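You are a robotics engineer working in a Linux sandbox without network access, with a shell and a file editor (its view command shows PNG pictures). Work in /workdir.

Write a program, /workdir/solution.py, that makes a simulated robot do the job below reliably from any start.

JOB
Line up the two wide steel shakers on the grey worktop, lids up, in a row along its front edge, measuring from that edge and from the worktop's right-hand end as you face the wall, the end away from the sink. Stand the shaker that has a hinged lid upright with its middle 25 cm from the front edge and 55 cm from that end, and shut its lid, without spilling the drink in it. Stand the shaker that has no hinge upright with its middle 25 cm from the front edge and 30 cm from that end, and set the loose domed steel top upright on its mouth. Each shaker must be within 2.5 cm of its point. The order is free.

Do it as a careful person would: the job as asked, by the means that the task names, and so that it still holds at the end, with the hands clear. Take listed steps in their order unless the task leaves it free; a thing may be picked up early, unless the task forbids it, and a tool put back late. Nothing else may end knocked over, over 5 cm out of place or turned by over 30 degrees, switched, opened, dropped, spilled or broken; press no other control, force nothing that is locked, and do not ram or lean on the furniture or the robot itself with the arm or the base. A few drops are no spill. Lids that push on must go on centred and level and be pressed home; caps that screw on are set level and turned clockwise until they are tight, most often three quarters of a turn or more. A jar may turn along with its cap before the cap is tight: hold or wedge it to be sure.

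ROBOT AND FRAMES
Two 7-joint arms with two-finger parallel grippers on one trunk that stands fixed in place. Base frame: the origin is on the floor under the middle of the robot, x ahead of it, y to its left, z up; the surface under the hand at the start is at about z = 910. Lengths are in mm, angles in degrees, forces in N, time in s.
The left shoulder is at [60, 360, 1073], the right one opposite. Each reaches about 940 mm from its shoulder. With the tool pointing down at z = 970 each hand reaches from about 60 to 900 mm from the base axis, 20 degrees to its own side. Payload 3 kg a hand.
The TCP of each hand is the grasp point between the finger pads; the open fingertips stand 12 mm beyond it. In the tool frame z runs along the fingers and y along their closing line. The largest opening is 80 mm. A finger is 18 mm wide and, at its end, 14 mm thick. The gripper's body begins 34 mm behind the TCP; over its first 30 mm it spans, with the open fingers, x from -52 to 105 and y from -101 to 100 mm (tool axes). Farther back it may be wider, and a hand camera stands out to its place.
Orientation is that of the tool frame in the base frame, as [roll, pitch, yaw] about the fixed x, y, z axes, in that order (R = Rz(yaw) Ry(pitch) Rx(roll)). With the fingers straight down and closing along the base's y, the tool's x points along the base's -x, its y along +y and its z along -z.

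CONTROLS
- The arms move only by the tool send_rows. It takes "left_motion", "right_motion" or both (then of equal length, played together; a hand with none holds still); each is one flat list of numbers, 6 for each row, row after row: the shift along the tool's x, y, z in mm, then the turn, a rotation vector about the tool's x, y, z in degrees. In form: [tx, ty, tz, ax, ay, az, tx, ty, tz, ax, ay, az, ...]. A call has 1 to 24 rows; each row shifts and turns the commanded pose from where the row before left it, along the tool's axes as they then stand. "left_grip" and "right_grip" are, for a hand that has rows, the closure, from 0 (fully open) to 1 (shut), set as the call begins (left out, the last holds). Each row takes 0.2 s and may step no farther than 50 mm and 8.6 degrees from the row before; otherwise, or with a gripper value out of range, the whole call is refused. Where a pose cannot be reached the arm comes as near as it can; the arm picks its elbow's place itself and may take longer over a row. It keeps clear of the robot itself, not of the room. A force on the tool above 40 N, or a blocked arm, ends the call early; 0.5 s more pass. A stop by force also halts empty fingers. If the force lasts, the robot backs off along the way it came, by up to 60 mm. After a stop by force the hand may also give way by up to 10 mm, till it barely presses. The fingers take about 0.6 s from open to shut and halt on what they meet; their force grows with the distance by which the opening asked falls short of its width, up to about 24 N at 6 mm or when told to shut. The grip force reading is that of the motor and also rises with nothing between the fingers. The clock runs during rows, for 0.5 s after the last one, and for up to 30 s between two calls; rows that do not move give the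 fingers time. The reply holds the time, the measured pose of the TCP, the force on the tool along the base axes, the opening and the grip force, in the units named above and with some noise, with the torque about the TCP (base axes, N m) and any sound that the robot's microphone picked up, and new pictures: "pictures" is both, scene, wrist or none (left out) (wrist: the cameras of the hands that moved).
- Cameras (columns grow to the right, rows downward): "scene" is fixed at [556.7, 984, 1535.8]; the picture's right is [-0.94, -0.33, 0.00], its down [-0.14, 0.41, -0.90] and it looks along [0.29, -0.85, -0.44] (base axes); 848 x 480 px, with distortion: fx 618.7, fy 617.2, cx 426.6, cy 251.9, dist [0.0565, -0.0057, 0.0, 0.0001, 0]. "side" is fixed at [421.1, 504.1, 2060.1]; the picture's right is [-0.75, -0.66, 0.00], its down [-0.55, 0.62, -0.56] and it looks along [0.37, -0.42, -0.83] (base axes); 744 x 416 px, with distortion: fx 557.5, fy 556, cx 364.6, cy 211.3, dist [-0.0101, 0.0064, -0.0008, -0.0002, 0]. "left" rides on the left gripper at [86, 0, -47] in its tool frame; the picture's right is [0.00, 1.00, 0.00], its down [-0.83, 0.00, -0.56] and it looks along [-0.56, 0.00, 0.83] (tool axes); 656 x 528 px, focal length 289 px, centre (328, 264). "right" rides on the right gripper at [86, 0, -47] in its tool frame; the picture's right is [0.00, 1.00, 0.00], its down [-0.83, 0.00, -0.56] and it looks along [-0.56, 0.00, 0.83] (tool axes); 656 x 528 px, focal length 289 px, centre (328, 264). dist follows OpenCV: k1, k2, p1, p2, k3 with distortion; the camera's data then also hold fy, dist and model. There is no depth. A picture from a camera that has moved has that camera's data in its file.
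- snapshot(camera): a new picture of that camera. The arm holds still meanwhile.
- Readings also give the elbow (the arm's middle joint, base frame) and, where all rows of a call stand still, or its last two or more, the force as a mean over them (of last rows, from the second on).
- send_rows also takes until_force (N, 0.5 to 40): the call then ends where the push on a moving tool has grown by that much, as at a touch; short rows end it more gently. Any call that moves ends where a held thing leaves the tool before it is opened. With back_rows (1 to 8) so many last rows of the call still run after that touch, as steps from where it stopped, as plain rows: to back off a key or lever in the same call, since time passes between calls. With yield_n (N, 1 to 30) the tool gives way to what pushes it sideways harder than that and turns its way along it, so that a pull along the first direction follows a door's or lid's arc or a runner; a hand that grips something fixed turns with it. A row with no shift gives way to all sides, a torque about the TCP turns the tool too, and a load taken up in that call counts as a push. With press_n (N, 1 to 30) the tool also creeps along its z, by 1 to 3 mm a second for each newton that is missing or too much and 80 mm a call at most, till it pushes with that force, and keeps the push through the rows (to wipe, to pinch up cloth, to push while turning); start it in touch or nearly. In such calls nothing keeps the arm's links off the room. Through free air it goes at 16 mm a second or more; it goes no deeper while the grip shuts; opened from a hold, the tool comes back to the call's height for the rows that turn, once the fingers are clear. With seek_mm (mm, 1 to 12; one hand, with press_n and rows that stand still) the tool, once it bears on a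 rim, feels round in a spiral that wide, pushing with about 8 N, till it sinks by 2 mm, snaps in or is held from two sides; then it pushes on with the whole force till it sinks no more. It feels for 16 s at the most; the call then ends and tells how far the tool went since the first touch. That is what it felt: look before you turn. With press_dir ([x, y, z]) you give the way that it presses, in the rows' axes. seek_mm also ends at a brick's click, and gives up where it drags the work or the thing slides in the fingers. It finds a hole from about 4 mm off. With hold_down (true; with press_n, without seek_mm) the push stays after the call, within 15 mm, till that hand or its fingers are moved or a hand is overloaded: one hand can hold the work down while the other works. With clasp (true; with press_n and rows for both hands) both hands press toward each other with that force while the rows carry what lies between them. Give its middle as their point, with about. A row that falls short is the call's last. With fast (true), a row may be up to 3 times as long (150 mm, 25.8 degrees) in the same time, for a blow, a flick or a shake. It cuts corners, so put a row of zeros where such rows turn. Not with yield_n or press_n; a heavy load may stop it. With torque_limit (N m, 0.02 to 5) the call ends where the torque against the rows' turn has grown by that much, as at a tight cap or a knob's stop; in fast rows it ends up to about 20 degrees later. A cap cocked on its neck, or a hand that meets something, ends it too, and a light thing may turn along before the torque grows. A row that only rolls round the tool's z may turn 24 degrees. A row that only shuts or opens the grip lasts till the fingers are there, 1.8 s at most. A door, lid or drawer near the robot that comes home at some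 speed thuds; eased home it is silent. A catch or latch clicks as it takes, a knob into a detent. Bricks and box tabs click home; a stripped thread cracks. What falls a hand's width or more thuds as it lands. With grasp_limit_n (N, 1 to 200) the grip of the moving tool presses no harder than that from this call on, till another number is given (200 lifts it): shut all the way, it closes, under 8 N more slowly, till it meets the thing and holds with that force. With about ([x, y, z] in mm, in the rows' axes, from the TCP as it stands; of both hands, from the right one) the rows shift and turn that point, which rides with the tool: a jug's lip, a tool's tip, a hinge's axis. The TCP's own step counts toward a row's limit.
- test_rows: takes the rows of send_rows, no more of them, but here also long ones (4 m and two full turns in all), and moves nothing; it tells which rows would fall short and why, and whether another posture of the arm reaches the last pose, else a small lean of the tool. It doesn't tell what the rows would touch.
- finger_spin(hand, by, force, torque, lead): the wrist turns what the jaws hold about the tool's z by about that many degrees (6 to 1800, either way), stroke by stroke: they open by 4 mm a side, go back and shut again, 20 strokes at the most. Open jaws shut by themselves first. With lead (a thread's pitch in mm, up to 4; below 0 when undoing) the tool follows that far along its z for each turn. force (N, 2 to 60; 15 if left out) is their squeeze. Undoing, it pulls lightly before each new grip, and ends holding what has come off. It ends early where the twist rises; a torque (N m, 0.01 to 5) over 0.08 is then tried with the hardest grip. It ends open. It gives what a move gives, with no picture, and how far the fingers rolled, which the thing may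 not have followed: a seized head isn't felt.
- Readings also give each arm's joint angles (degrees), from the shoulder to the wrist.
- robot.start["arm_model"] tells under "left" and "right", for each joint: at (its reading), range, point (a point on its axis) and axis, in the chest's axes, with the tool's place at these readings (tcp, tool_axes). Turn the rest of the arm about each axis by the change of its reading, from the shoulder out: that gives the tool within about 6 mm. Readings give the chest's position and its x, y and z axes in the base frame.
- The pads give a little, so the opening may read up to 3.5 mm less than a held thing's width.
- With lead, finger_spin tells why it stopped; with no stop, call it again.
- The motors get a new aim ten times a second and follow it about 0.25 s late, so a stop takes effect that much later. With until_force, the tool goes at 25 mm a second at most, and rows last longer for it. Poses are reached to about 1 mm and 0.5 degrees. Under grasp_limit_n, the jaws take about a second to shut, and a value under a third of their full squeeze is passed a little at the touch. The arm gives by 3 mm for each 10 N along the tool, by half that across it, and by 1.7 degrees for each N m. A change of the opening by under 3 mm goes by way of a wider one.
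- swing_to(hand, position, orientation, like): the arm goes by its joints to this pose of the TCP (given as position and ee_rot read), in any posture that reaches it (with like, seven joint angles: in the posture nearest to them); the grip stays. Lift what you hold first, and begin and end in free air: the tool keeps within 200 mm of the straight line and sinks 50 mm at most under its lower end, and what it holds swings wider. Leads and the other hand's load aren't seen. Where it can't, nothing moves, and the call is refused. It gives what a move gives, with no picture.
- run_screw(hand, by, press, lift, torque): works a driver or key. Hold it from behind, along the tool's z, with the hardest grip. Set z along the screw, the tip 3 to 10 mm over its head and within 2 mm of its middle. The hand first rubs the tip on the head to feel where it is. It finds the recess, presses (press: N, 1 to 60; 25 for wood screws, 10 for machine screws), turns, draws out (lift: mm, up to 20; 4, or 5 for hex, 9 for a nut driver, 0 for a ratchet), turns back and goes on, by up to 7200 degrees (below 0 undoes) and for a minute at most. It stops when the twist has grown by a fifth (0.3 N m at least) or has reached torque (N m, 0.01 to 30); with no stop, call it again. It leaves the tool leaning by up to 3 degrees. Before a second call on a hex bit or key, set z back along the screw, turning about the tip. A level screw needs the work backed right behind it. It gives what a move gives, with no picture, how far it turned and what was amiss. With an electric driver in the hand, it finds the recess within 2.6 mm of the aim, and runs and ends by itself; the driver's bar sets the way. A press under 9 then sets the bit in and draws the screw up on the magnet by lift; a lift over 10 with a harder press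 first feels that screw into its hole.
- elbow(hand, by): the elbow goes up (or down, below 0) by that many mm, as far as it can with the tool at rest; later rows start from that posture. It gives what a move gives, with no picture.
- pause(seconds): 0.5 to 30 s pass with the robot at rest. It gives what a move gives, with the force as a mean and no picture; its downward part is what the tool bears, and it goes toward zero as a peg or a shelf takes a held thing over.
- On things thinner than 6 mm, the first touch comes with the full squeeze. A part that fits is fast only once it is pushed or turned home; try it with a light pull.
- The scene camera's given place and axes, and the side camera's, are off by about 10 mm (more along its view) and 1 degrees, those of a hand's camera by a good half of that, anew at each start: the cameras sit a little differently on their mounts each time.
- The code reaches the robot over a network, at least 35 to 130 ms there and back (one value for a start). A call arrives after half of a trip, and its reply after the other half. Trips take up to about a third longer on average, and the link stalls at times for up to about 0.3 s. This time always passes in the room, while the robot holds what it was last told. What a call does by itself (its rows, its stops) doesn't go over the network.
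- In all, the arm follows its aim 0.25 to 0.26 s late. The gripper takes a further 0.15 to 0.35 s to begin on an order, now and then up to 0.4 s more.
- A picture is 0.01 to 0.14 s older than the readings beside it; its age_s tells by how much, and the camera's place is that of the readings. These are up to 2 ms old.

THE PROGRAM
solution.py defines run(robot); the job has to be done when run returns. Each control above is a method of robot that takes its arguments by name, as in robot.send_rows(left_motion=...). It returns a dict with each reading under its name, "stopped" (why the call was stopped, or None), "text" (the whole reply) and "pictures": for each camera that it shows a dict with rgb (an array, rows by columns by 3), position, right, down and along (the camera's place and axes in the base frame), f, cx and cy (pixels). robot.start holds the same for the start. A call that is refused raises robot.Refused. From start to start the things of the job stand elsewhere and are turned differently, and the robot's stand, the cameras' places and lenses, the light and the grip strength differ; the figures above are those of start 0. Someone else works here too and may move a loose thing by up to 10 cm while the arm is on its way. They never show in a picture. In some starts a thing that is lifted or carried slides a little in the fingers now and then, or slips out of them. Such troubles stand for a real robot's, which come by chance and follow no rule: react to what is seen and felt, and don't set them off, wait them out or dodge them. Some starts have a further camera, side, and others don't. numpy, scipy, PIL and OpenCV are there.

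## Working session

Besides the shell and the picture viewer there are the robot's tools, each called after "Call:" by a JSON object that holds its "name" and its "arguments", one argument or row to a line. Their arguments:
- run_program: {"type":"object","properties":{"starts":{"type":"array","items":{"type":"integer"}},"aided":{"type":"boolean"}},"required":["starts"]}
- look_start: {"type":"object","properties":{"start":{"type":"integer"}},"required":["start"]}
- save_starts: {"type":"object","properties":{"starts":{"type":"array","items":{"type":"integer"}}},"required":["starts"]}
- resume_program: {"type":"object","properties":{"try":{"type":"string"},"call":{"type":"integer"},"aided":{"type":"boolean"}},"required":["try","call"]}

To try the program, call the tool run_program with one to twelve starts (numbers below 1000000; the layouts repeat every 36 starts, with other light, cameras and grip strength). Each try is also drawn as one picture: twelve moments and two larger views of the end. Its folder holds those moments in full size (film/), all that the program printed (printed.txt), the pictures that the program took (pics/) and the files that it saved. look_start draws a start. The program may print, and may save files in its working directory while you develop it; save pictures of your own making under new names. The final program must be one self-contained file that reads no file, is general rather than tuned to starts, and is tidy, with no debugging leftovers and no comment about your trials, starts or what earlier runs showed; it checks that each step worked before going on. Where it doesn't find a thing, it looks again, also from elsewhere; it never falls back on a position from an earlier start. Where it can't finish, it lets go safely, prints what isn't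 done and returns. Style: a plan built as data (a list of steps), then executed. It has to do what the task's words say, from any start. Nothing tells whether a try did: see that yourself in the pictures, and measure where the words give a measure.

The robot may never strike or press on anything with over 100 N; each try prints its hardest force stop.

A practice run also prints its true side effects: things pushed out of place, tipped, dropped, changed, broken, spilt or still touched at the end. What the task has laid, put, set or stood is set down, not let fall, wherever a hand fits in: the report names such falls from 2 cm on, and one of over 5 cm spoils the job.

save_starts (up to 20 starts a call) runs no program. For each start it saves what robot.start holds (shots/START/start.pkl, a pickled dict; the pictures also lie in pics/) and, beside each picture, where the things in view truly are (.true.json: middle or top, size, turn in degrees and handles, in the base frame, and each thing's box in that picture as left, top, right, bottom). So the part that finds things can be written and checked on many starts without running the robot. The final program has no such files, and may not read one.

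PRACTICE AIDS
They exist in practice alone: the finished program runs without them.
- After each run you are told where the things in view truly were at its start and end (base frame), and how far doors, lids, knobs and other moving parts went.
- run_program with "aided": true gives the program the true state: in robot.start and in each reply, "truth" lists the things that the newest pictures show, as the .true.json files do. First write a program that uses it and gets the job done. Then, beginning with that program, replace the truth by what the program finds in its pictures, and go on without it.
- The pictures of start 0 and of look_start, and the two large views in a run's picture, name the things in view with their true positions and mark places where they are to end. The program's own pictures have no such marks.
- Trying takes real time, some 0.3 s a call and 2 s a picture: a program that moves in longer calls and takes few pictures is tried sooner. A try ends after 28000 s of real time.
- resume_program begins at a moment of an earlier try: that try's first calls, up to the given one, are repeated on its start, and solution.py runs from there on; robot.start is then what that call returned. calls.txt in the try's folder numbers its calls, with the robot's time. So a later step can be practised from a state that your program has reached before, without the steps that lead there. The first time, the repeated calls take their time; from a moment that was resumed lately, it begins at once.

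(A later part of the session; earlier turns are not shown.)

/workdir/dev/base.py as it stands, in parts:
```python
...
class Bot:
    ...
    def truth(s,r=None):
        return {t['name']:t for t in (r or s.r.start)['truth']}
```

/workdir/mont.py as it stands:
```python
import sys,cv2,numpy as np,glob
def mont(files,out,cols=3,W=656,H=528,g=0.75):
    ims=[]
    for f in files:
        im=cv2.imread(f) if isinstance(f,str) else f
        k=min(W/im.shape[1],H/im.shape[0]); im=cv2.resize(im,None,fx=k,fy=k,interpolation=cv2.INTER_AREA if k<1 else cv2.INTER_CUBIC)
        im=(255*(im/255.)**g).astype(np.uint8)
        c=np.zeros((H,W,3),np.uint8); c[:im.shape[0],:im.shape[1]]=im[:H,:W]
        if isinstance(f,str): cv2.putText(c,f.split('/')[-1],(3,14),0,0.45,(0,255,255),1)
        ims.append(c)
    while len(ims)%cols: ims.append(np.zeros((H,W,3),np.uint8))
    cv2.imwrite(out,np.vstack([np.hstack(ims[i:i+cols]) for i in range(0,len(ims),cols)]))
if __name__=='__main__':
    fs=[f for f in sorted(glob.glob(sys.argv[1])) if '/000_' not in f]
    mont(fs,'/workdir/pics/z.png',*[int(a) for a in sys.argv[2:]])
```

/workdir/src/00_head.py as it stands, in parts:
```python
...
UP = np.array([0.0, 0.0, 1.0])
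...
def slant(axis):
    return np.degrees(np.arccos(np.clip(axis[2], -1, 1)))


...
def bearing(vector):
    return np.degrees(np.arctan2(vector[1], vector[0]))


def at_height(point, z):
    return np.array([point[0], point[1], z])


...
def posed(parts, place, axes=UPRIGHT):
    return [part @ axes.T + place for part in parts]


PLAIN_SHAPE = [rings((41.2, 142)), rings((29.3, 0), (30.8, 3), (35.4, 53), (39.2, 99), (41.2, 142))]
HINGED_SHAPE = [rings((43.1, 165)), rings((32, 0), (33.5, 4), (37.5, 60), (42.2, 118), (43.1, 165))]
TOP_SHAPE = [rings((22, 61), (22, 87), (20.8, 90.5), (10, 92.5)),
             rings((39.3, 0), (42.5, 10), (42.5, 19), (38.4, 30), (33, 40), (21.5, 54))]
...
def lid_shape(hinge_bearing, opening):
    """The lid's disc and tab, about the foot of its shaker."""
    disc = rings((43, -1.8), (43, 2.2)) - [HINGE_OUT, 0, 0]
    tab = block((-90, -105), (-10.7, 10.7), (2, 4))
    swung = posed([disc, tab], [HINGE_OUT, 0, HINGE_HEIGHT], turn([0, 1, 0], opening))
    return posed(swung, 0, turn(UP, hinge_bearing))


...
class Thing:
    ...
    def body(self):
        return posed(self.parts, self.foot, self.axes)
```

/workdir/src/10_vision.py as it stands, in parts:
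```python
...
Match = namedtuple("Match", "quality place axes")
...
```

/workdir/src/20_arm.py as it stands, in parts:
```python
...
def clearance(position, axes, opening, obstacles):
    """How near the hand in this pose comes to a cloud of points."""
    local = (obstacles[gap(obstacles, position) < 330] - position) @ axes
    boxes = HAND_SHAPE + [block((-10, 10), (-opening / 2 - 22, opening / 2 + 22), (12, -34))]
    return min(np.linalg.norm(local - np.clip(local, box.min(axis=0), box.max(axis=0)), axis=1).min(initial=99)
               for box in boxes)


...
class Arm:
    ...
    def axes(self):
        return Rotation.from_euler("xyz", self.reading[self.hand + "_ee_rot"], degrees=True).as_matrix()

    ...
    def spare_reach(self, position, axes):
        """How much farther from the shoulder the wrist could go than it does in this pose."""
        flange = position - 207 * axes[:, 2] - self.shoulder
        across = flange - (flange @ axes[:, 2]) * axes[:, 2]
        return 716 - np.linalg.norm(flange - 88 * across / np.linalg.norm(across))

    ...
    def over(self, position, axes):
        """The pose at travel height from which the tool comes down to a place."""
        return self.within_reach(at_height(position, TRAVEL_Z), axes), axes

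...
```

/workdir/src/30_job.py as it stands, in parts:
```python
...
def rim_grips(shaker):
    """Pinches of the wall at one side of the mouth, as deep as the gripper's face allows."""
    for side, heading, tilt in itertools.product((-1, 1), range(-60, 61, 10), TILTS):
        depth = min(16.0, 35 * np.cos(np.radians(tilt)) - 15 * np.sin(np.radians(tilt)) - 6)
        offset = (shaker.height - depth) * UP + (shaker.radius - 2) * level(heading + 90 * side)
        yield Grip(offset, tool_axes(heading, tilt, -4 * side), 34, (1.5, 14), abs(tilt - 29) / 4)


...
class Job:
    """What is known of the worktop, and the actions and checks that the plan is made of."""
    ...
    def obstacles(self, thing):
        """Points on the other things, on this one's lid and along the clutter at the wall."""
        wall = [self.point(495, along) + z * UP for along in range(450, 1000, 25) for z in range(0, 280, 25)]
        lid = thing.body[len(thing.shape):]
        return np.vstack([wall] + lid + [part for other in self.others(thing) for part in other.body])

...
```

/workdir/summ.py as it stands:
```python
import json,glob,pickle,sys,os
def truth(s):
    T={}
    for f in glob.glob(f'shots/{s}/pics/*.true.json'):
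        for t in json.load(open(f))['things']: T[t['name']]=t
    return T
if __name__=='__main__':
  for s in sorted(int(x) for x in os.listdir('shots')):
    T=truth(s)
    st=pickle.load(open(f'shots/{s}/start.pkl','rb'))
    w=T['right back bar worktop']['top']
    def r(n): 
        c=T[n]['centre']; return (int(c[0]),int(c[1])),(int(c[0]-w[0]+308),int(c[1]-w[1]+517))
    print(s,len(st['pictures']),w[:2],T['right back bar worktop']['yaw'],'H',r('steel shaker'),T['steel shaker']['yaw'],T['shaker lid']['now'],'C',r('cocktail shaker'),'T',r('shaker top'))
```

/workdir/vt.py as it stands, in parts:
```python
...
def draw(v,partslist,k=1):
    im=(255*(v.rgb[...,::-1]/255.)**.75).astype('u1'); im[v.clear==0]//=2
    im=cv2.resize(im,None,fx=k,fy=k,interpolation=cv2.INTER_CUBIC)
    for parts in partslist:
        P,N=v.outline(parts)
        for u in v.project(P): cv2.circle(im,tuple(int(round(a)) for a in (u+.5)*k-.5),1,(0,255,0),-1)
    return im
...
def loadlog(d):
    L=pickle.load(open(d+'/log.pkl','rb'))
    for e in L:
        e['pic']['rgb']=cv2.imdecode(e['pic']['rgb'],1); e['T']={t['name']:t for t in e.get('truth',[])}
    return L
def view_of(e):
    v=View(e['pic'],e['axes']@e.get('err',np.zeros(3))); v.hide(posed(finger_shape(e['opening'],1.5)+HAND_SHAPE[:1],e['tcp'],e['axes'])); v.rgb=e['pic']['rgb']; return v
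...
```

```bash
cd /workdir; cat runs/011_start12/printed.txt; grep -v ' find ' runs/011_start12/trace.txt | cut -c1-210
```

```text
   3.0     face_camera_out l 12 [567.2, 225.8, 1301.9] [-180.    0.   -0.] F [0.9, 0.5, 0.5] T [0.02, -0.01, -0.02] w 80.4  
   6.0     face_camera_out r 12 [471.3, -116.1, 1347.6] [-180.    0.    0.] F [0.2, 0.1, -0.8] T [0.0, 0.01, -0.01] w 79.7  
   8.5     move r 9 [557.6, -400.5, 1272.1] [180. -34.  -0.] F [0.6, 0.6, 0.6] T [0.01, 0.01, -0.01] w 79.7  
  10.6     move l 7 [735.6, 121.9, 1269.8] [180. -34.   1.] F [-0.4, -0.1, 0.5] T [0.02, 0.03, -0.01] w 80.4  
  10.6   pic 0 left
  13.5     move l 6 [755.5, 320.6, 1268.6] [180. -34.   0.] F [-0.7, 0.1, 0.0] T [-0.04, 0.02, -0.01] w 80.4  
  13.5   pic 1 left
  16.8     move l 7 [560.5, 401.0, 1271.8] [-180.  -34.   -0.] F [-0.2, -0.4, 0.5] T [0.02, -0.02, 0.0] w 80.4  
  18.3     move r 4 [635.7, -379.4, 1268.8] [180. -34.  -0.] F [0.4, 0.2, 0.1] T [-0.02, 0.0, 0.0] w 79.7  
  18.3   pic 2 right
  21.4     move r 8 [694.6, -119.2, 1269.3] [180. -34.   0.] F [0.8, -0.1, -0.3] T [0.01, 0.05, -0.02] w 79.7  
  21.4   pic 3 right
  21.4 spot domed top [ 880. -310.  910.] slant 0.0 ERR [-5.   0.   0.2] true tilt 0 corner [ 578. -444.  910.] 0.75 0.0
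  21.4 spot plain shaker [828. -34. 910.] slant 0.0 ERR [-2. -2.  0.] true tilt 0 corner [ 578. -444.  910.] 0.75 0.0
  21.4 spot hinged shaker [940. 250. 910.] slant 0.0 ERR [-3.   0.  -0.5] true tilt 0 corner [ 578. -444.  910.] 0.75 0.0
  37.9     move r 5 [782.9, -34.7, 1220.3] [-180.  -34.    0.] F [0.0, 0.2, -0.4] T [-0.03, -0.01, -0.02] w 79.7  
  37.9   pic 4 right
  37.9 follow True plain shaker [830.  -29.8 910. ] slant 0.0 ERR [-0.   2.2  0. ] true tilt 0
  37.9 stands False plain shaker [830.  -29.8 910. ] slant 0.0 ERR [-0.   2.2  0. ] true tilt 0
  37.9 choose_grip head 8 tilt 27 off [  6.8 -38.6 126. ]
  40.8     move r 3 [821.8, -75.3, 1221.0] [-176.  -27.    8.] F [-0.1, 1.2, -0.5] T [0.03, 0.02, -0.03] w 34.4  
  40.8   pic 5 right
  40.8 follow True plain shaker [829.9 -29.9 910. ] slant 0.0 ERR [-0.1  2.1  0. ] true tilt 0
  43.3     move r 3 [825.3, -70.7, 1183.6] [-176.  -27.    8.] F [-0.3, -0.3, 0.3] T [0.01, -0.01, 0.0] w 34.4  
  43.3   pic 6 right
  43.3 follow True plain shaker [829.5 -29.7 910. ] slant 0.0 ERR [-0.5  2.3  0. ] true tilt 0
  45.6     move r 3 [829.3, -70.4, 1147.9] [-176.  -27.    8.] F [-0.7, -0.3, 1.1] T [-0.02, -0.03, -0.01] w 34.4  
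  45.6   pic 7 right
  45.6 follow True plain shaker [829.9 -30.5 910. ] slant 0.0 ERR [-0.1  1.5  0. ] true tilt 0
  48.0     move r 3 [832.7, -70.6, 1111.6] [-175.  -27.    8.] F [0.4, 0.5, 0.0] T [-0.01, 0.03, 0.01] w 34.4  
  48.0   pic 8 right
  48.0 follow True plain shaker [829.6 -30.7 910. ] slant 0.0 ERR [-0.4  1.3  0. ] true tilt 0
  50.3     move r 3 [836.0, -69.8, 1075.7] [-176.  -27.    8.] F [-0.2, -0.2, 0.1] T [-0.01, 0.0, 0.0] w 34.4  
  50.3   pic 9 right
  50.3 follow True plain shaker [829.8 -31.2 910. ] slant 0.0 ERR [-0.2  0.8  0. ] true tilt 0
  52.9     move r 5 [836.7, -70.2, 1036.7] [-176.  -27.    8.] F [-0.4, 0.5, 0.5] T [0.0, 0.02, 0.0] w 34.4  
  55.0     set_opening r 5 [836.7, -70.0, 1037.0] [-176.  -27.    8.] F [-1.0, 0.6, 0.6] T [0.21, -0.05, -0.02] w 5.4  
  56.4     move r 4 [836.9, -70.7, 1047.0] [-176.  -27.    8.] F [-0.3, -1.8, -1.2] T [-0.1, 0.0, 0.01] w 5.4  
  59.6     move r 13 [835.2, -182.2, 1045.9] [-176.  -27.    8.] F [-0.2, 0.7, -2.2] T [-0.05, 0.0, 0.01] w 5.4  
  61.1     move r 7 [835.4, -182.6, 1037.9] [-176.  -27.    8.] F [0.5, -0.6, -1.9] T [-0.05, 0.03, 0.0] w 5.4 stopped in row 5 (right hand): the force on the tool changed by as much as was asked; the  
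  63.1     set_opening r 5 [835.3, -182.6, 1037.9] [-176.  -27.    8.] F [0.8, -0.1, -1.5] T [-0.02, -0.01, 0.02] w 34.4  
  65.5     move r 9 [835.1, -183.3, 1219.4] [-176.  -27.    8.] F [-0.6, -0.2, 0.5] T [-0.01, 0.0, -0.04] w 34.4  
  66.6     move r 3 [781.9, -142.8, 1219.8] [-180.  -34.    0.] F [-0.5, 0.3, -0.2] T [-0.01, 0.0, 0.0] w 80.0  
  66.6   pic 10 right
  66.6 follow True plain shaker [ 830.  -145.3  910. ] slant 0.0 ERR [1.  1.7 0. ] true tilt 0
  66.6 stands True plain shaker [ 830.  -145.3  910. ] slant 0.0 ERR [1.  1.7 0. ] true tilt 0
  69.4     move r 10 [559.8, -401.3, 1270.2] [-180.  -34.    0.] F [-0.1, -0.7, 0.1] T [-0.02, 0.01, 0.02] w 80.0  
  72.5     move l 11 [887.9, 250.8, 1219.1] [-180.  -34.   -0.] F [0.9, 0.0, -0.8] T [-0.02, -0.04, 0.02] w 80.4  
  72.5   pic 11 left
  72.5 follow True hinged shaker [942.  249.2 910. ] slant 0.0 ERR [-1.  -0.8 -0.5] true tilt 0
  72.5 stands False hinged shaker [942.  249.2 910. ] slant 0.0 ERR [-1.  -0.8 -0.5] true tilt 0 lid [ 90. 114.] true 115.2
  72.5 choose_grip head 56 tilt 55 off [-31.5  26.4 163.2]
  77.6     move l 8 [885.8, 277.4, 1220.9] [172. -55.  56.] F [-0.1, -0.2, -0.9] T [-0.03, 0.0, -0.01] w 33.8  
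  77.6   pic 12 left
  77.6 follow True hinged shaker [944.5 246.8 910. ] slant 0.0 ERR [ 1.5 -3.2 -0.5] true tilt 0 lid [ 90. 114.] true 115.2
  80.0     move l 3 [894.9, 276.4, 1184.0] [173. -54.  55.] F [0.6, -0.2, 0.1] T [0.01, 0.02, 0.01] w 33.8  
  80.0   pic 13 left
  80.0 follow True hinged shaker [943.8 247.6 910. ] slant 0.0 ERR [ 0.8 -2.4 -0.5] true tilt 0 lid [ 90. 114.] true 115.2
  82.4     move l 3 [903.9, 275.8, 1148.9] [173. -55.  55.] F [-0.2, -0.2, -0.5] T [-0.01, -0.05, -0.03] w 33.8  
  82.4   pic 14 left
  82.4 follow True hinged shaker [943.7 248.3 910. ] slant 0.0 ERR [ 0.7 -1.7 -0.5] true tilt 0 lid [ 90. 114.] true 115.2
  84.8     move l 3 [912.2, 274.5, 1113.7] [173. -55.  56.] F [-0.6, 0.0, 0.2] T [0.04, -0.04, 0.02] w 33.8  
  84.8   pic 15 left
  84.8 follow True hinged shaker [942.  248.7 910. ] slant 0.0 ERR [-1.  -1.3 -0.5] true tilt 0 lid [ 90. 114.] true 115.2
  87.4     move l 7 [910.7, 275.4, 1073.6] [173. -55.  56.] F [-0.2, 0.4, -0.1] T [0.01, -0.01, 0.03] w 33.8  
  89.5     set_opening l 5 [910.6, 275.5, 1073.7] [173. -55.  55.] F [-0.4, 0.2, 0.0] T [0.04, 0.08, 0.0] w 4.7  
  90.9     move l 4 [910.8, 275.0, 1082.7] [174. -55.  55.] F [-0.6, 0.0, -3.8] T [0.05, 0.12, 0.0] w 4.7  
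  95.7     move l 21 [796.6, 133.5, 1083.3] [173. -55.  56.] F [0.4, 0.0, -2.4] T [0.06, 0.11, -0.02] w 4.6  
  97.4     move l 7 [796.6, 133.5, 1073.7] [173. -55.  56.] F [0.4, 0.7, -3.1] T [0.09, 0.11, 0.02] w 4.7 stopped in row 5 (left hand): the force on the tool changed by as much as was asked; the c 
  99.3     set_opening l 5 [796.6, 133.5, 1073.7] [173. -55.  56.] F [-0.6, -0.3, 1.2] T [0.02, -0.04, -0.02] w 33.5  
 101.5     move l 8 [795.3, 132.0, 1219.2] [173. -55.  56.] F [-0.4, -1.0, 0.1] T [-0.02, 0.01, 0.02] w 33.5  
 103.7     move l 8 [784.5, 106.2, 1220.5] [180. -34.   0.] F [0.3, -0.4, -0.2] T [0.02, -0.01, 0.01] w 80.0  
 103.7   pic 16 left
 103.7 follow True hinged shaker [827.4 108.2 910. ] slant 0.0 ERR [-1.6 -0.8 -0.5] true tilt 0 lid [ 90. 114.] true 115.9
 103.7 stands True hinged shaker [827.4 108.2 910. ] slant 0.0 ERR [-1.6 -0.8 -0.5] true tilt 0 lid [-160.    0.] true 115.9
 106.1     move l 2 [782.3, 108.1, 1219.6] [-180.  -34.    0.] F [0.0, -0.6, -0.2] T [0.01, 0.02, 0.03] w 80.0  
 106.1   pic 17 left
 106.1 follow True hinged shaker [827.6 108.2 910. ] slant 0.0 ERR [-1.4 -0.8 -0.5] true tilt 0 lid [-160.    0.] true 115.9
 106.1 lid_is_shut False hinged shaker [827.6 108.2 910. ] slant 0.0 ERR [-1.4 -0.8 -0.5] true tilt 0 lid [-173.5    0. ] true 115.9 False
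 109.3     move l 6 [851.7, 115.4, 1219.1] [-180.  -34.  -35.] F [-0.2, -0.3, -0.1] T [-0.03, 0.0, 0.02] w 0.1  
 113.9     move l 8 [859.7, 110.5, 1123.7] [-180.  -34.  -35.] F [0.1, -0.2, 0.6] T [-0.02, 0.0, 0.0] w 0.1  
 115.0     move l 3 [857.3, 111.7, 1108.1] [-180.  -34.  -35.] F [0.6, -0.7, 0.3] T [0.02, 0.01, -0.05] w 0.1  
 118.0     move l 12 [849.2, 110.8, 1078.4] [180. -34. -35.] F [1.3, -0.4, 0.2] T [0.06, -0.02, 0.02] w 0.1  
 120.2     move l 8 [849.5, 111.0, 1218.7] [180. -34. -35.] F [-0.4, -0.2, 1.1] T [0.01, -0.01, 0.02] w 0.1  
 122.0     move l 6 [782.6, 108.0, 1220.7] [180. -34.   0.] F [-0.2, 0.2, -0.8] T [-0.02, -0.01, 0.03] w 79.7  
 122.0   pic 18 left
 122.0 follow True hinged shaker [832.9 112.2 910. ] slant 0.0 ERR [-1.1 -0.8 -0.5] true tilt 0 lid [-173.5    0. ] true 120.0
 122.0 lid_is_shut False hinged shaker [832.9 112.2 910. ] slant 0.0 ERR [-1.1 -0.8 -0.5] true tilt 0 lid [107. 120.] true 120.0 False
 125.1     move l 5 [795.6, 233.7, 1219.9] [180. -34.  -3.] F [0.5, 0.2, 0.6] T [0.03, -0.01, 0.03] w 0.1  
 129.7     move l 8 [795.1, 233.4, 1124.5] [180. -34.  -3.] F [-1.0, 0.3, -0.4] T [-0.02, 0.02, 0.01] w 0.1  
 134.3     move l 20 [841.7, 82.8, 1107.5] [-180.  -34.   -3.] F [-0.7, 0.7, 0.2] T [-0.04, -0.02, -0.01] w 0.1  
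 136.2     move l 12 [841.2, 85.3, 1100.6] [-180.  -34.   -3.] F [-0.5, 0.4, 1.1] T [0.05, -0.01, 0.01] w 0.1 stopped in row 6 (left hand): the force on the tool changed by as much as was asked; the c ['thud']
 138.1     move l 7 [842.1, 85.9, 1219.1] [180. -34.  -3.] F [-0.3, -0.4, -1.3] T [0.0, -0.01, -0.02] w 0.1  
 139.3     move l 3 [787.8, 112.0, 1220.3] [-179.  -34.   -0.] F [-0.3, 0.0, -0.1] T [-0.04, 0.03, -0.04] w 80.1  
 139.3   pic 19 left
 139.3 follow True hinged shaker [832.9 113.9 910. ] slant 0.0 ERR [-1.1 -0.1 -0.5] true tilt 0 lid [107. 120.] true -0.0
 139.3 lid_is_shut True hinged shaker [832.9 113.9 910. ] slant 0.0 ERR [-1.1 -0.1 -0.5] true tilt 0 lid [110.   6.] true -0.0 True
 143.6     move l 11 [560.9, 400.1, 1268.7] [180. -34.   0.] F [-0.4, 0.3, -0.4] T [0.0, 0.0, 0.02] w 80.1  
 146.1     move r 9 [834.1, -309.3, 1219.3] [-180.  -34.    0.] F [0.1, 0.3, 0.1] T [-0.01, 0.03, 0.0] w 80.0  
 146.1   pic 20 right
 146.1 follow True domed top [ 884.9 -307.   910. ] slant 0.0 ERR [-0.1  3.   0.2] true tilt 0
 146.1 top_is_on False domed top [ 884.9 -307.   910. ] slant 0.0 ERR [-0.1  3.   0.2] true tilt 0
 146.1 choose_grip head 0 tilt 34 off [ 0.  0. 75.]
 147.9     move r 3 [884.5, -308.2, 1219.7] [180. -34.  -0.] F [-0.2, 0.6, -0.2] T [-0.03, 0.02, -0.01] w 80.0  
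 147.9   pic 21 right
 147.9 follow True domed top [ 885.2 -306.9  910. ] slant 0.0 ERR [0.2 3.1 0.2] true tilt 0
 150.4     move r 3 [885.3, -306.3, 1181.3] [180. -34.   0.] F [0.3, -0.6, -0.8] T [-0.01, 0.0, -0.01] w 80.0  
 150.4   pic 22 right
 150.4 follow True domed top [ 885.  -307.2  910. ] slant 0.0 ERR [0.  2.8 0.2] true tilt 0
 152.9     move r 3 [885.4, -306.8, 1142.3] [180. -34.  -0.] F [0.0, -0.5, -0.1] T [-0.01, -0.02, -0.02] w 80.0  
 152.9   pic 23 right
 152.9 follow True domed top [ 885.4 -307.6  910. ] slant 0.0 ERR [0.4 2.4 0.2] true tilt 0
 155.4     move r 3 [885.0, -307.3, 1103.2] [-180.  -34.    0.] F [-0.8, -0.2, -0.2] T [0.02, -0.02, 0.01] w 80.0  
 155.4   pic 24 right
 155.4 follow True domed top [ 885.3 -308.   910. ] slant 0.0 ERR [0.3 2.  0.2] true tilt 0
 157.9     move r 3 [884.7, -307.8, 1063.4] [-180.  -34.    0.] F [0.0, -0.3, 0.2] T [0.0, 0.0, 0.02] w 80.0  
 157.9   pic 25 right
 157.9 follow True domed top [ 885.4 -308.8  910. ] slant 0.0 ERR [0.4 1.2 0.2] true tilt 0
 160.4     move r 3 [885.7, -309.9, 1025.6] [180. -34.  -0.] F [0.6, 0.4, 0.0] T [0.01, -0.01, 0.0] w 80.0  
 160.4   pic 26 right
 160.4 follow True domed top [ 885.5 -308.9  910. ] slant 0.0 ERR [0.5 1.1 0.2] true tilt 0
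 163.0     move r 6 [884.6, -307.8, 985.1] [-180.  -34.    0.] F [0.4, -0.1, 0.2] T [-0.02, -0.03, 0.04] w 80.0  
 165.2     set_opening r 5 [884.6, -307.7, 985.4] [180. -34.   0.] F [0.3, 1.0, -0.2] T [-0.01, 0.01, 0.03] w 45.0  
 167.9     move r 11 [884.8, -308.2, 1132.8] [180. -34.   0.] F [-0.7, -0.5, -0.6] T [0.0, 0.01, 0.04] w 45.0  
 172.3     move r 19 [737.7, -144.5, 1134.1] [180. -34.   0.] F [-0.5, 0.0, -1.1] T [0.02, -0.02, 0.01] w 45.0  
 172.3   pic 27 right
 172.3 follow True plain shaker [ 830.2 -146.8  910. ] slant 0.0 ERR [1.2 0.2 0. ] true tilt 0
 172.3 see_top_and_mouth True domed top [ 737.7 -143.8 1061.1] slant 2.5 ERR [1.7 0.2 2.3] true tilt 0
 177.2     move r 9 [827.5, -147.9, 1128.6] [180. -36.   0.] F [0.1, -1.3, -1.2] T [-0.03, 0.03, 0.03] w 45.0  
 179.3     move r 11 [826.9, -147.4, 1118.5] [-180.  -36.    0.] F [0.0, 0.3, -0.4] T [0.02, 0.02, 0.0] w 45.0 stopped in row 7 (right hand): the force on the tool changed by as much as was asked; the  
 180.8     move r 5 [827.1, -147.8, 1133.9] [180. -36.   0.] F [-0.3, -0.5, -0.5] T [0.02, 0.03, -0.01] w 45.0  
 183.2     move r 9 [735.5, -147.0, 1131.0] [180. -36.   0.] F [-0.5, 0.6, -1.0] T [-0.01, -0.02, 0.0] w 45.0  
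 183.2   pic 28 right
 183.2 follow True plain shaker [ 829.9 -146.7  910. ] slant 0.0 ERR [0.9 0.3 0. ] true tilt 0
 183.2 see_top_and_mouth True domed top [ 737.9 -146.6 1057.9] slant 0.4 ERR [1.2 0.6 2.2] true tilt 2
 189.1     move r 9 [826.8, -147.4, 1129.1] [-180.  -37.    0.] F [-0.1, 1.1, -1.0] T [0.01, 0.02, -0.01] w 45.0  
 191.3     move r 12 [826.5, -148.0, 1118.7] [-180.  -37.    0.] F [0.2, -0.4, -0.2] T [-0.05, 0.08, -0.01] w 45.0 stopped in row 8 (right hand): the force on the tool changed by as much as was asked; the  
 192.9     move r 5 [827.0, -147.9, 1133.8] [-180.  -37.    0.] F [0.2, 0.1, -0.9] T [0.0, -0.04, 0.0] w 45.0  
 195.2     move r 9 [734.4, -147.5, 1131.4] [180. -37.   0.] F [-0.8, 0.4, -1.3] T [-0.03, -0.02, 0.01] w 45.0  
 195.2   pic 29 right
 195.2 follow True plain shaker [ 830.4 -146.1  910. ] slant 0.0 ERR [1.4 0.9 0. ] true tilt 0
 195.2 see_top_and_mouth True domed top [ 737.4 -147.  1058.1] slant 0.3 ERR [1.6 0.2 2.3] true tilt 2
 201.3     move r 9 [827.8, -146.8, 1129.5] [-180.  -37.    0.] F [-0.4, 0.4, 0.0] T [0.0, 0.01, 0.01] w 45.0  
 203.5     move r 12 [826.5, -147.1, 1118.4] [-180.  -37.    0.] F [0.7, -0.5, -0.6] T [-0.03, 0.03, 0.01] w 45.0 stopped in row 8 (right hand): the force on the tool changed by as much as was asked; the  
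 205.1     move r 5 [826.0, -147.4, 1134.4] [-180.  -37.    0.] F [0.0, 0.8, -2.2] T [-0.01, 0.01, -0.01] w 45.0  
 207.4     move r 9 [735.3, -146.3, 1130.8] [-180.  -37.    0.] F [-0.2, 0.4, -1.1] T [0.03, 0.02, 0.03] w 45.0  
 207.4   pic 30 right
 207.4 follow True plain shaker [ 830.  -146.6  910. ] slant 0.0 ERR [1.  0.4 0. ] true tilt 0
 207.4 see_top_and_mouth True domed top [ 738.6 -145.4 1057.4] slant 0.1 ERR [1.6 0.6 1.7] true tilt 2
 211.8     move r 9 [826.1, -147.4, 1129.5] [180. -37.   0.] F [0.1, 0.3, -1.1] T [-0.02, 0.0, 0.02] w 45.0  
 214.1     move r 12 [826.5, -147.6, 1118.2] [180. -37.   0.] F [-0.1, 0.0, -1.4] T [0.05, -0.02, 0.01] w 45.0 stopped in row 9 (right hand): the force on the tool changed by as much as was asked; the  
 216.1     set_opening r 5 [826.6, -147.7, 1118.3] [-180.  -37.    0.] F [0.5, -0.1, -0.1] T [0.01, 0.01, 0.0] w 80.2  
 217.8     move r 6 [826.6, -147.1, 1220.7] [-180.  -37.    0.] F [0.2, -0.6, 0.3] T [0.01, 0.02, -0.03] w 80.2  
 219.0     move r 3 [784.8, -146.5, 1219.9] [180. -34.   0.] F [0.3, 0.3, -0.8] T [0.02, 0.02, 0.01] w 80.2  
 219.0   pic 31 right
 219.0 follow True domed top [ 828.1 -145.7 1042. ] slant 1.0 ERR [-0.7  1.4  0.3] true tilt 0
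 219.0 top_is_on True domed top [ 828.1 -145.7 1042. ] slant 1.0 ERR [-0.7  1.4  0.3] true tilt 0
 222.4     move r 10 [558.3, -400.5, 1269.1] [180. -34.   0.] F [-0.4, 1.1, -0.2] T [-0.02, 0.02, -0.02] w 80.2  
```

View /workdir/runs/011_start12/film.png

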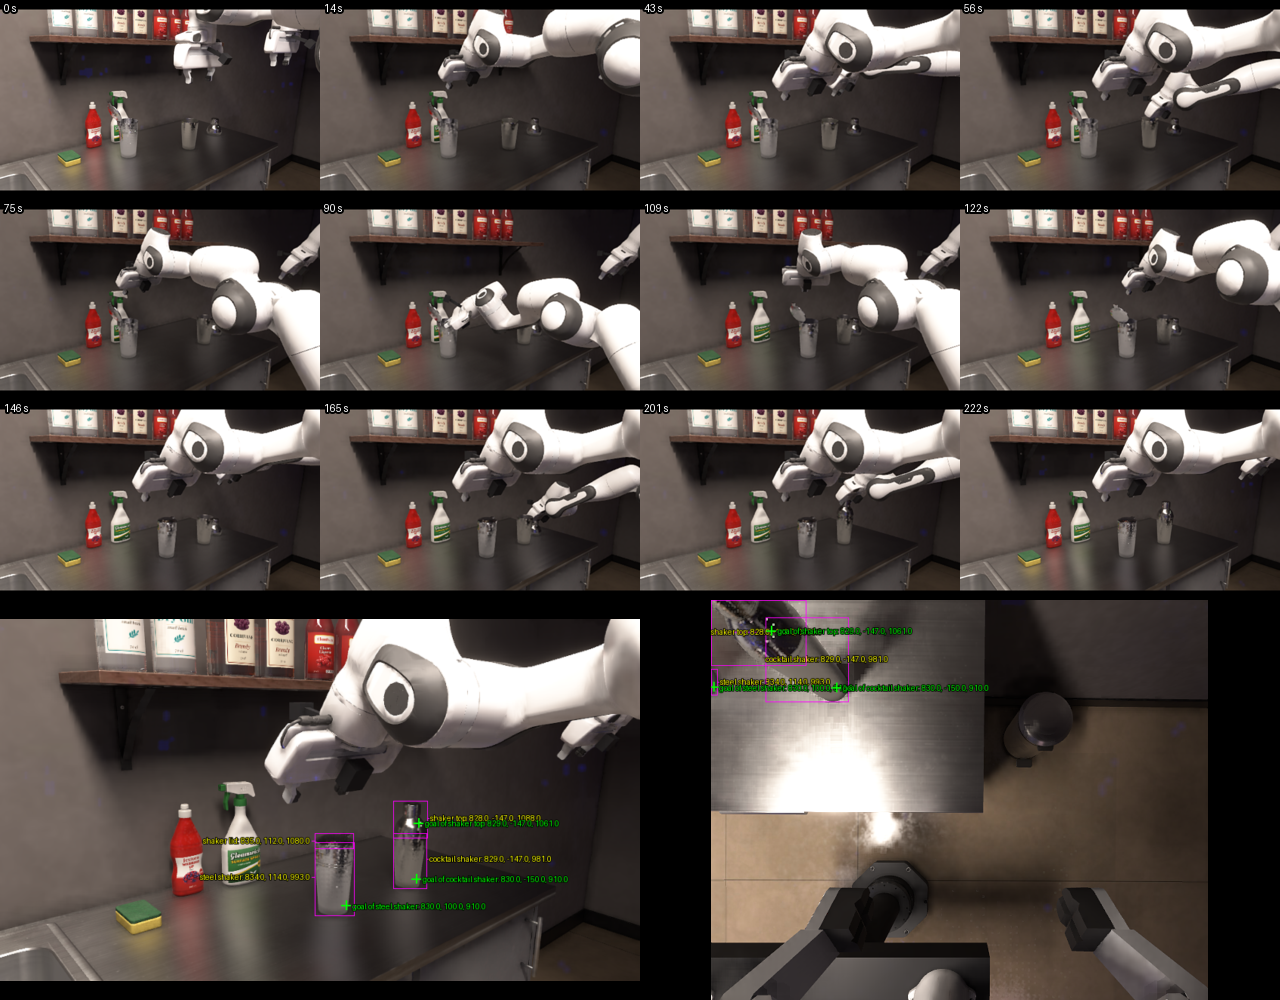

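```bash
cd /workdir && grep -v ' find ' runs/011_start0/trace.txt | grep -E 'choose|stands|lid_is|top_is|see_top|thud' | cut -c1-200; cat > t7.py <<'E'
from vt import *
import kin
class Fake:
    start=kin.st
    def test_rows(s,**k): return {'text':'ok'}
def mkjob(s):
    T=truth(s); j=Job(Fake()); w=np.array(T['right back bar worktop']['top'])+[-308,-517,0]
    j.corner=Match(1,w,np.eye(3))
    for th,n in((j.plain,'cocktail shaker'),(j.hinged,'steel shaker'),(j.top,'shaker top')): th.foot=np.r_[T[n]['centre'][:2],910.]
    j.hinged.lid=(90+T['steel shaker']['yaw'],115); return j
if __name__=='__main__':
  j=mkjob(12); th=j.hinged; arm=j.left; ob=j.obstacles(th); lid=np.vstack(th.body[2:])
  for g in rim_grips(th):
    h=bearing(g.axes[:,0]); st=th.foot+g.offset
    if g.offset[1]<0 and -45<h<35 and slant(-g.axes[:,2])>30:
        down=np.linspace(st+40*UP,arm.over(st,g.axes)[0],4)
        print(round(h),round(slant(-g.axes[:,2])),'spare',round(arm.spare_reach(st+40*UP,g.axes)),'all',[round(clearance(p,g.axes,34,ob)) for p in(st,*down)],'lid',[round(clearance(p,g.axes,34,lid)) for p in(st,*down)])
E
python3 t7.py
```

```text
  38.5 stands False plain shaker [ 717.3 -120.7  910. ] slant 0.0 ERR [ 0.3 -0.7  0. ] true tilt 0
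  38.5 choose_grip head 12 tilt 27 off [ -6.8  38.6 126. ]
  69.1 stands True plain shaker [ 780.2 -251.6  910. ] slant 0.0 ERR [ 0.2 -0.6  0. ] true tilt 0
  74.4 stands False hinged shaker [868. 150. 910.] slant 0.0 ERR [ 1.  -0.  -0.5] true tilt 0 lid [ 90. 114.] true 115.2
  74.4 choose_grip head 14 tilt 55 off [ 14.1 -38.6 163.2]
 104.6 stands True hinged shaker [778.7  -6.4 910. ] slant 0.0 ERR [ 0.7 -0.4 -0.5] true tilt 0 lid [ 90. 114.] true 115.6
 107.0 lid_is_shut False hinged shaker [778.6  -6.3 910. ] slant 0.0 ERR [ 0.6 -0.3 -0.5] true tilt 0 lid [ 90. 117.] true 115.6 False
 121.0     move l 12 [779.7, -33.7, 1100.6] [180. -34. -20.] F [-0.1, -0.3, 0.7] T [0.01, -0.03, 0.02] w 0.0 stopped in row 7 (left hand): the force on the tool changed by as much as was asked; the c 
 124.4 lid_is_shut True hinged shaker [779.2  -4.4 910. ] slant 0.0 ERR [ 1.2  1.6 -0.5] true tilt 0 lid [161.5   0. ] true -0.0 True
 130.8 top_is_on False domed top [ 763.1 -371.   910. ] slant 0.0 ERR [ 0.1 -2.   0.2] true tilt 0
 130.8 choose_grip head 20 tilt 34 off [ 0.  0. 75.]
 158.7 see_top_and_mouth True domed top [ 693.6 -282.8 1059. ] slant 1.1 ERR [1.4 0.5 0.3] true tilt 0
 171.2 top_is_on True domed top [ 780.2 -251.  1042.5] slant 1.5 ERR [-0.8 -0.3  0.8] true tilt 0
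-43 34 spare 11 all [0, 0, 14, 41, 78] lid [0, 0, 14, 41, 78]
-43 41 spare 26 all [0, 0, 10, 38, 73] lid [0, 0, 10, 38, 73]
-44 48 spare 38 all [0, 0, 5, 32, 68] lid [0, 0, 5, 32, 68]
-33 34 spare 11 all [0, 0, 15, 43, 81] lid [0, 0, 15, 43, 81]
-33 41 spare 27 all [0, 0, 14, 38, 74] lid [0, 0, 14, 38, 74]
-34 48 spare 40 all [0, 0, 9, 35, 69] lid [0, 0, 9, 35, 69]
-36 55 spare 51 all [0, 0, 5, 30, 63] lid [0, 0, 5, 30, 63]
-23 34 spare 7 all [0, 2, 17, 51, 89] lid [0, 2, 17, 51, 89]
-23 41 spare 24 all [0, 0, 16, 43, 77] lid [0, 0, 16, 43, 77]
-24 48 spare 38 all [0, 0, 15, 38, 70] lid [0, 0, 15, 38, 70]
-26 55 spare 48 all [0, 0, 12, 35, 65] lid [0, 0, 12, 35, 65]
-13 34 spare 0 all [0, 5, 23, 61, 95] lid [0, 5, 23, 61, 95]
-13 41 spare 17 all [0, 3, 20, 53, 86] lid [0, 3, 20, 53, 86]
-14 48 spare 31 all [0, 2, 18, 44, 74] lid [0, 2, 18, 44, 74]
-16 55 spare 42 all [0, 2, 17, 41, 69] lid [0, 2, 17, 41, 69]
-3 34 spare -10 all [0, 12, 32, 70, 96] lid [0, 12, 32, 70, 96]
-3 41 spare 7 all [0, 11, 28, 63, 94] lid [0, 11, 28, 63, 94]
-4 48 spare 21 all [0, 10, 26, 57, 87] lid [0, 10, 26, 57, 87]
-6 55 spare 32 all [0, 9, 24, 51, 77] lid [0, 9, 24, 51, 77]
7 34 spare -24 all [0, 14, 40, 74, 99] lid [0, 14, 40, 74, 99]
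7 41 spare -6 all [1, 15, 39, 75, 95] lid [1, 15, 39, 75, 95]
6 48 spare 8 all [3, 15, 37, 69, 93] lid [3, 15, 37, 69, 93]
4 55 spare 20 all [3, 15, 33, 60, 89] lid [3, 15, 33, 60, 89]
17 34 spare -39 all [5, 22, 48, 73, 99] lid [5, 22, 48, 73, 99]
17 41 spare -23 all [7, 23, 49, 74, 98] lid [7, 23, 49, 74, 98]
16 48 spare -9 all [9, 24, 49, 76, 94] lid [9, 24, 49, 76, 94]
14 55 spare 3 all [12, 25, 47, 76, 92] lid [12, 25, 47, 76, 92]
27 34 spare -58 all [10, 28, 58, 73, 99] lid [10, 28, 58, 73, 99]
27 41 spare -42 all [13, 30, 60, 73, 99] lid [13, 30, 60, 73, 99]
26 48 spare -29 all [17, 33, 62, 74, 99] lid [17, 33, 62, 74, 99]
24 55 spare -17 all [20, 36, 61, 74, 94] lid [20, 36, 61, 74, 94]
34 55 spare -41 all [30, 45, 63, 73, 99] lid [30, 45, 63, 73, 99]
```

```bash
cd /workdir && python3 - <<'E'
from vt import *
from mont import mont
L=loadlog('runs/011_start12'); L0=loadlog('runs/011_start0')
ims=[]
def tp(e,n):
    t=e['T'][n]; return np.array(t['centre'])
e=L[27]; v=view_of(e); ims.append(draw(v,[posed(TOP_SHAPE,tp(e,'shaker top')-46.3*UP),posed(PLAIN_SHAPE,at_height(tp(e,'cocktail shaker'),910))],2)[250:,250:-250])
e=L[31]; v=view_of(e); ims.append(draw(v,[posed(TOP_SHAPE,tp(e,'shaker top')-46.3*UP)],2)[250:,250:-250])
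e=L[19]; v=view_of(e); ims.append(draw(v,[posed(HINGED_SHAPE+lid_shape(107,0),at_height(tp(e,'steel shaker'),910))],2)[250:,250:-250])
e=L[17]; v=view_of(e); ims.append(draw(v,[posed(HINGED_SHAPE+lid_shape(90+e['T']['steel shaker']['yaw'],116),at_height(tp(e,'steel shaker'),910))],2)[250:,250:-250])
mont(ims,'pics/z.png',2,812,806,1)
E
```

```text
(no output)
```

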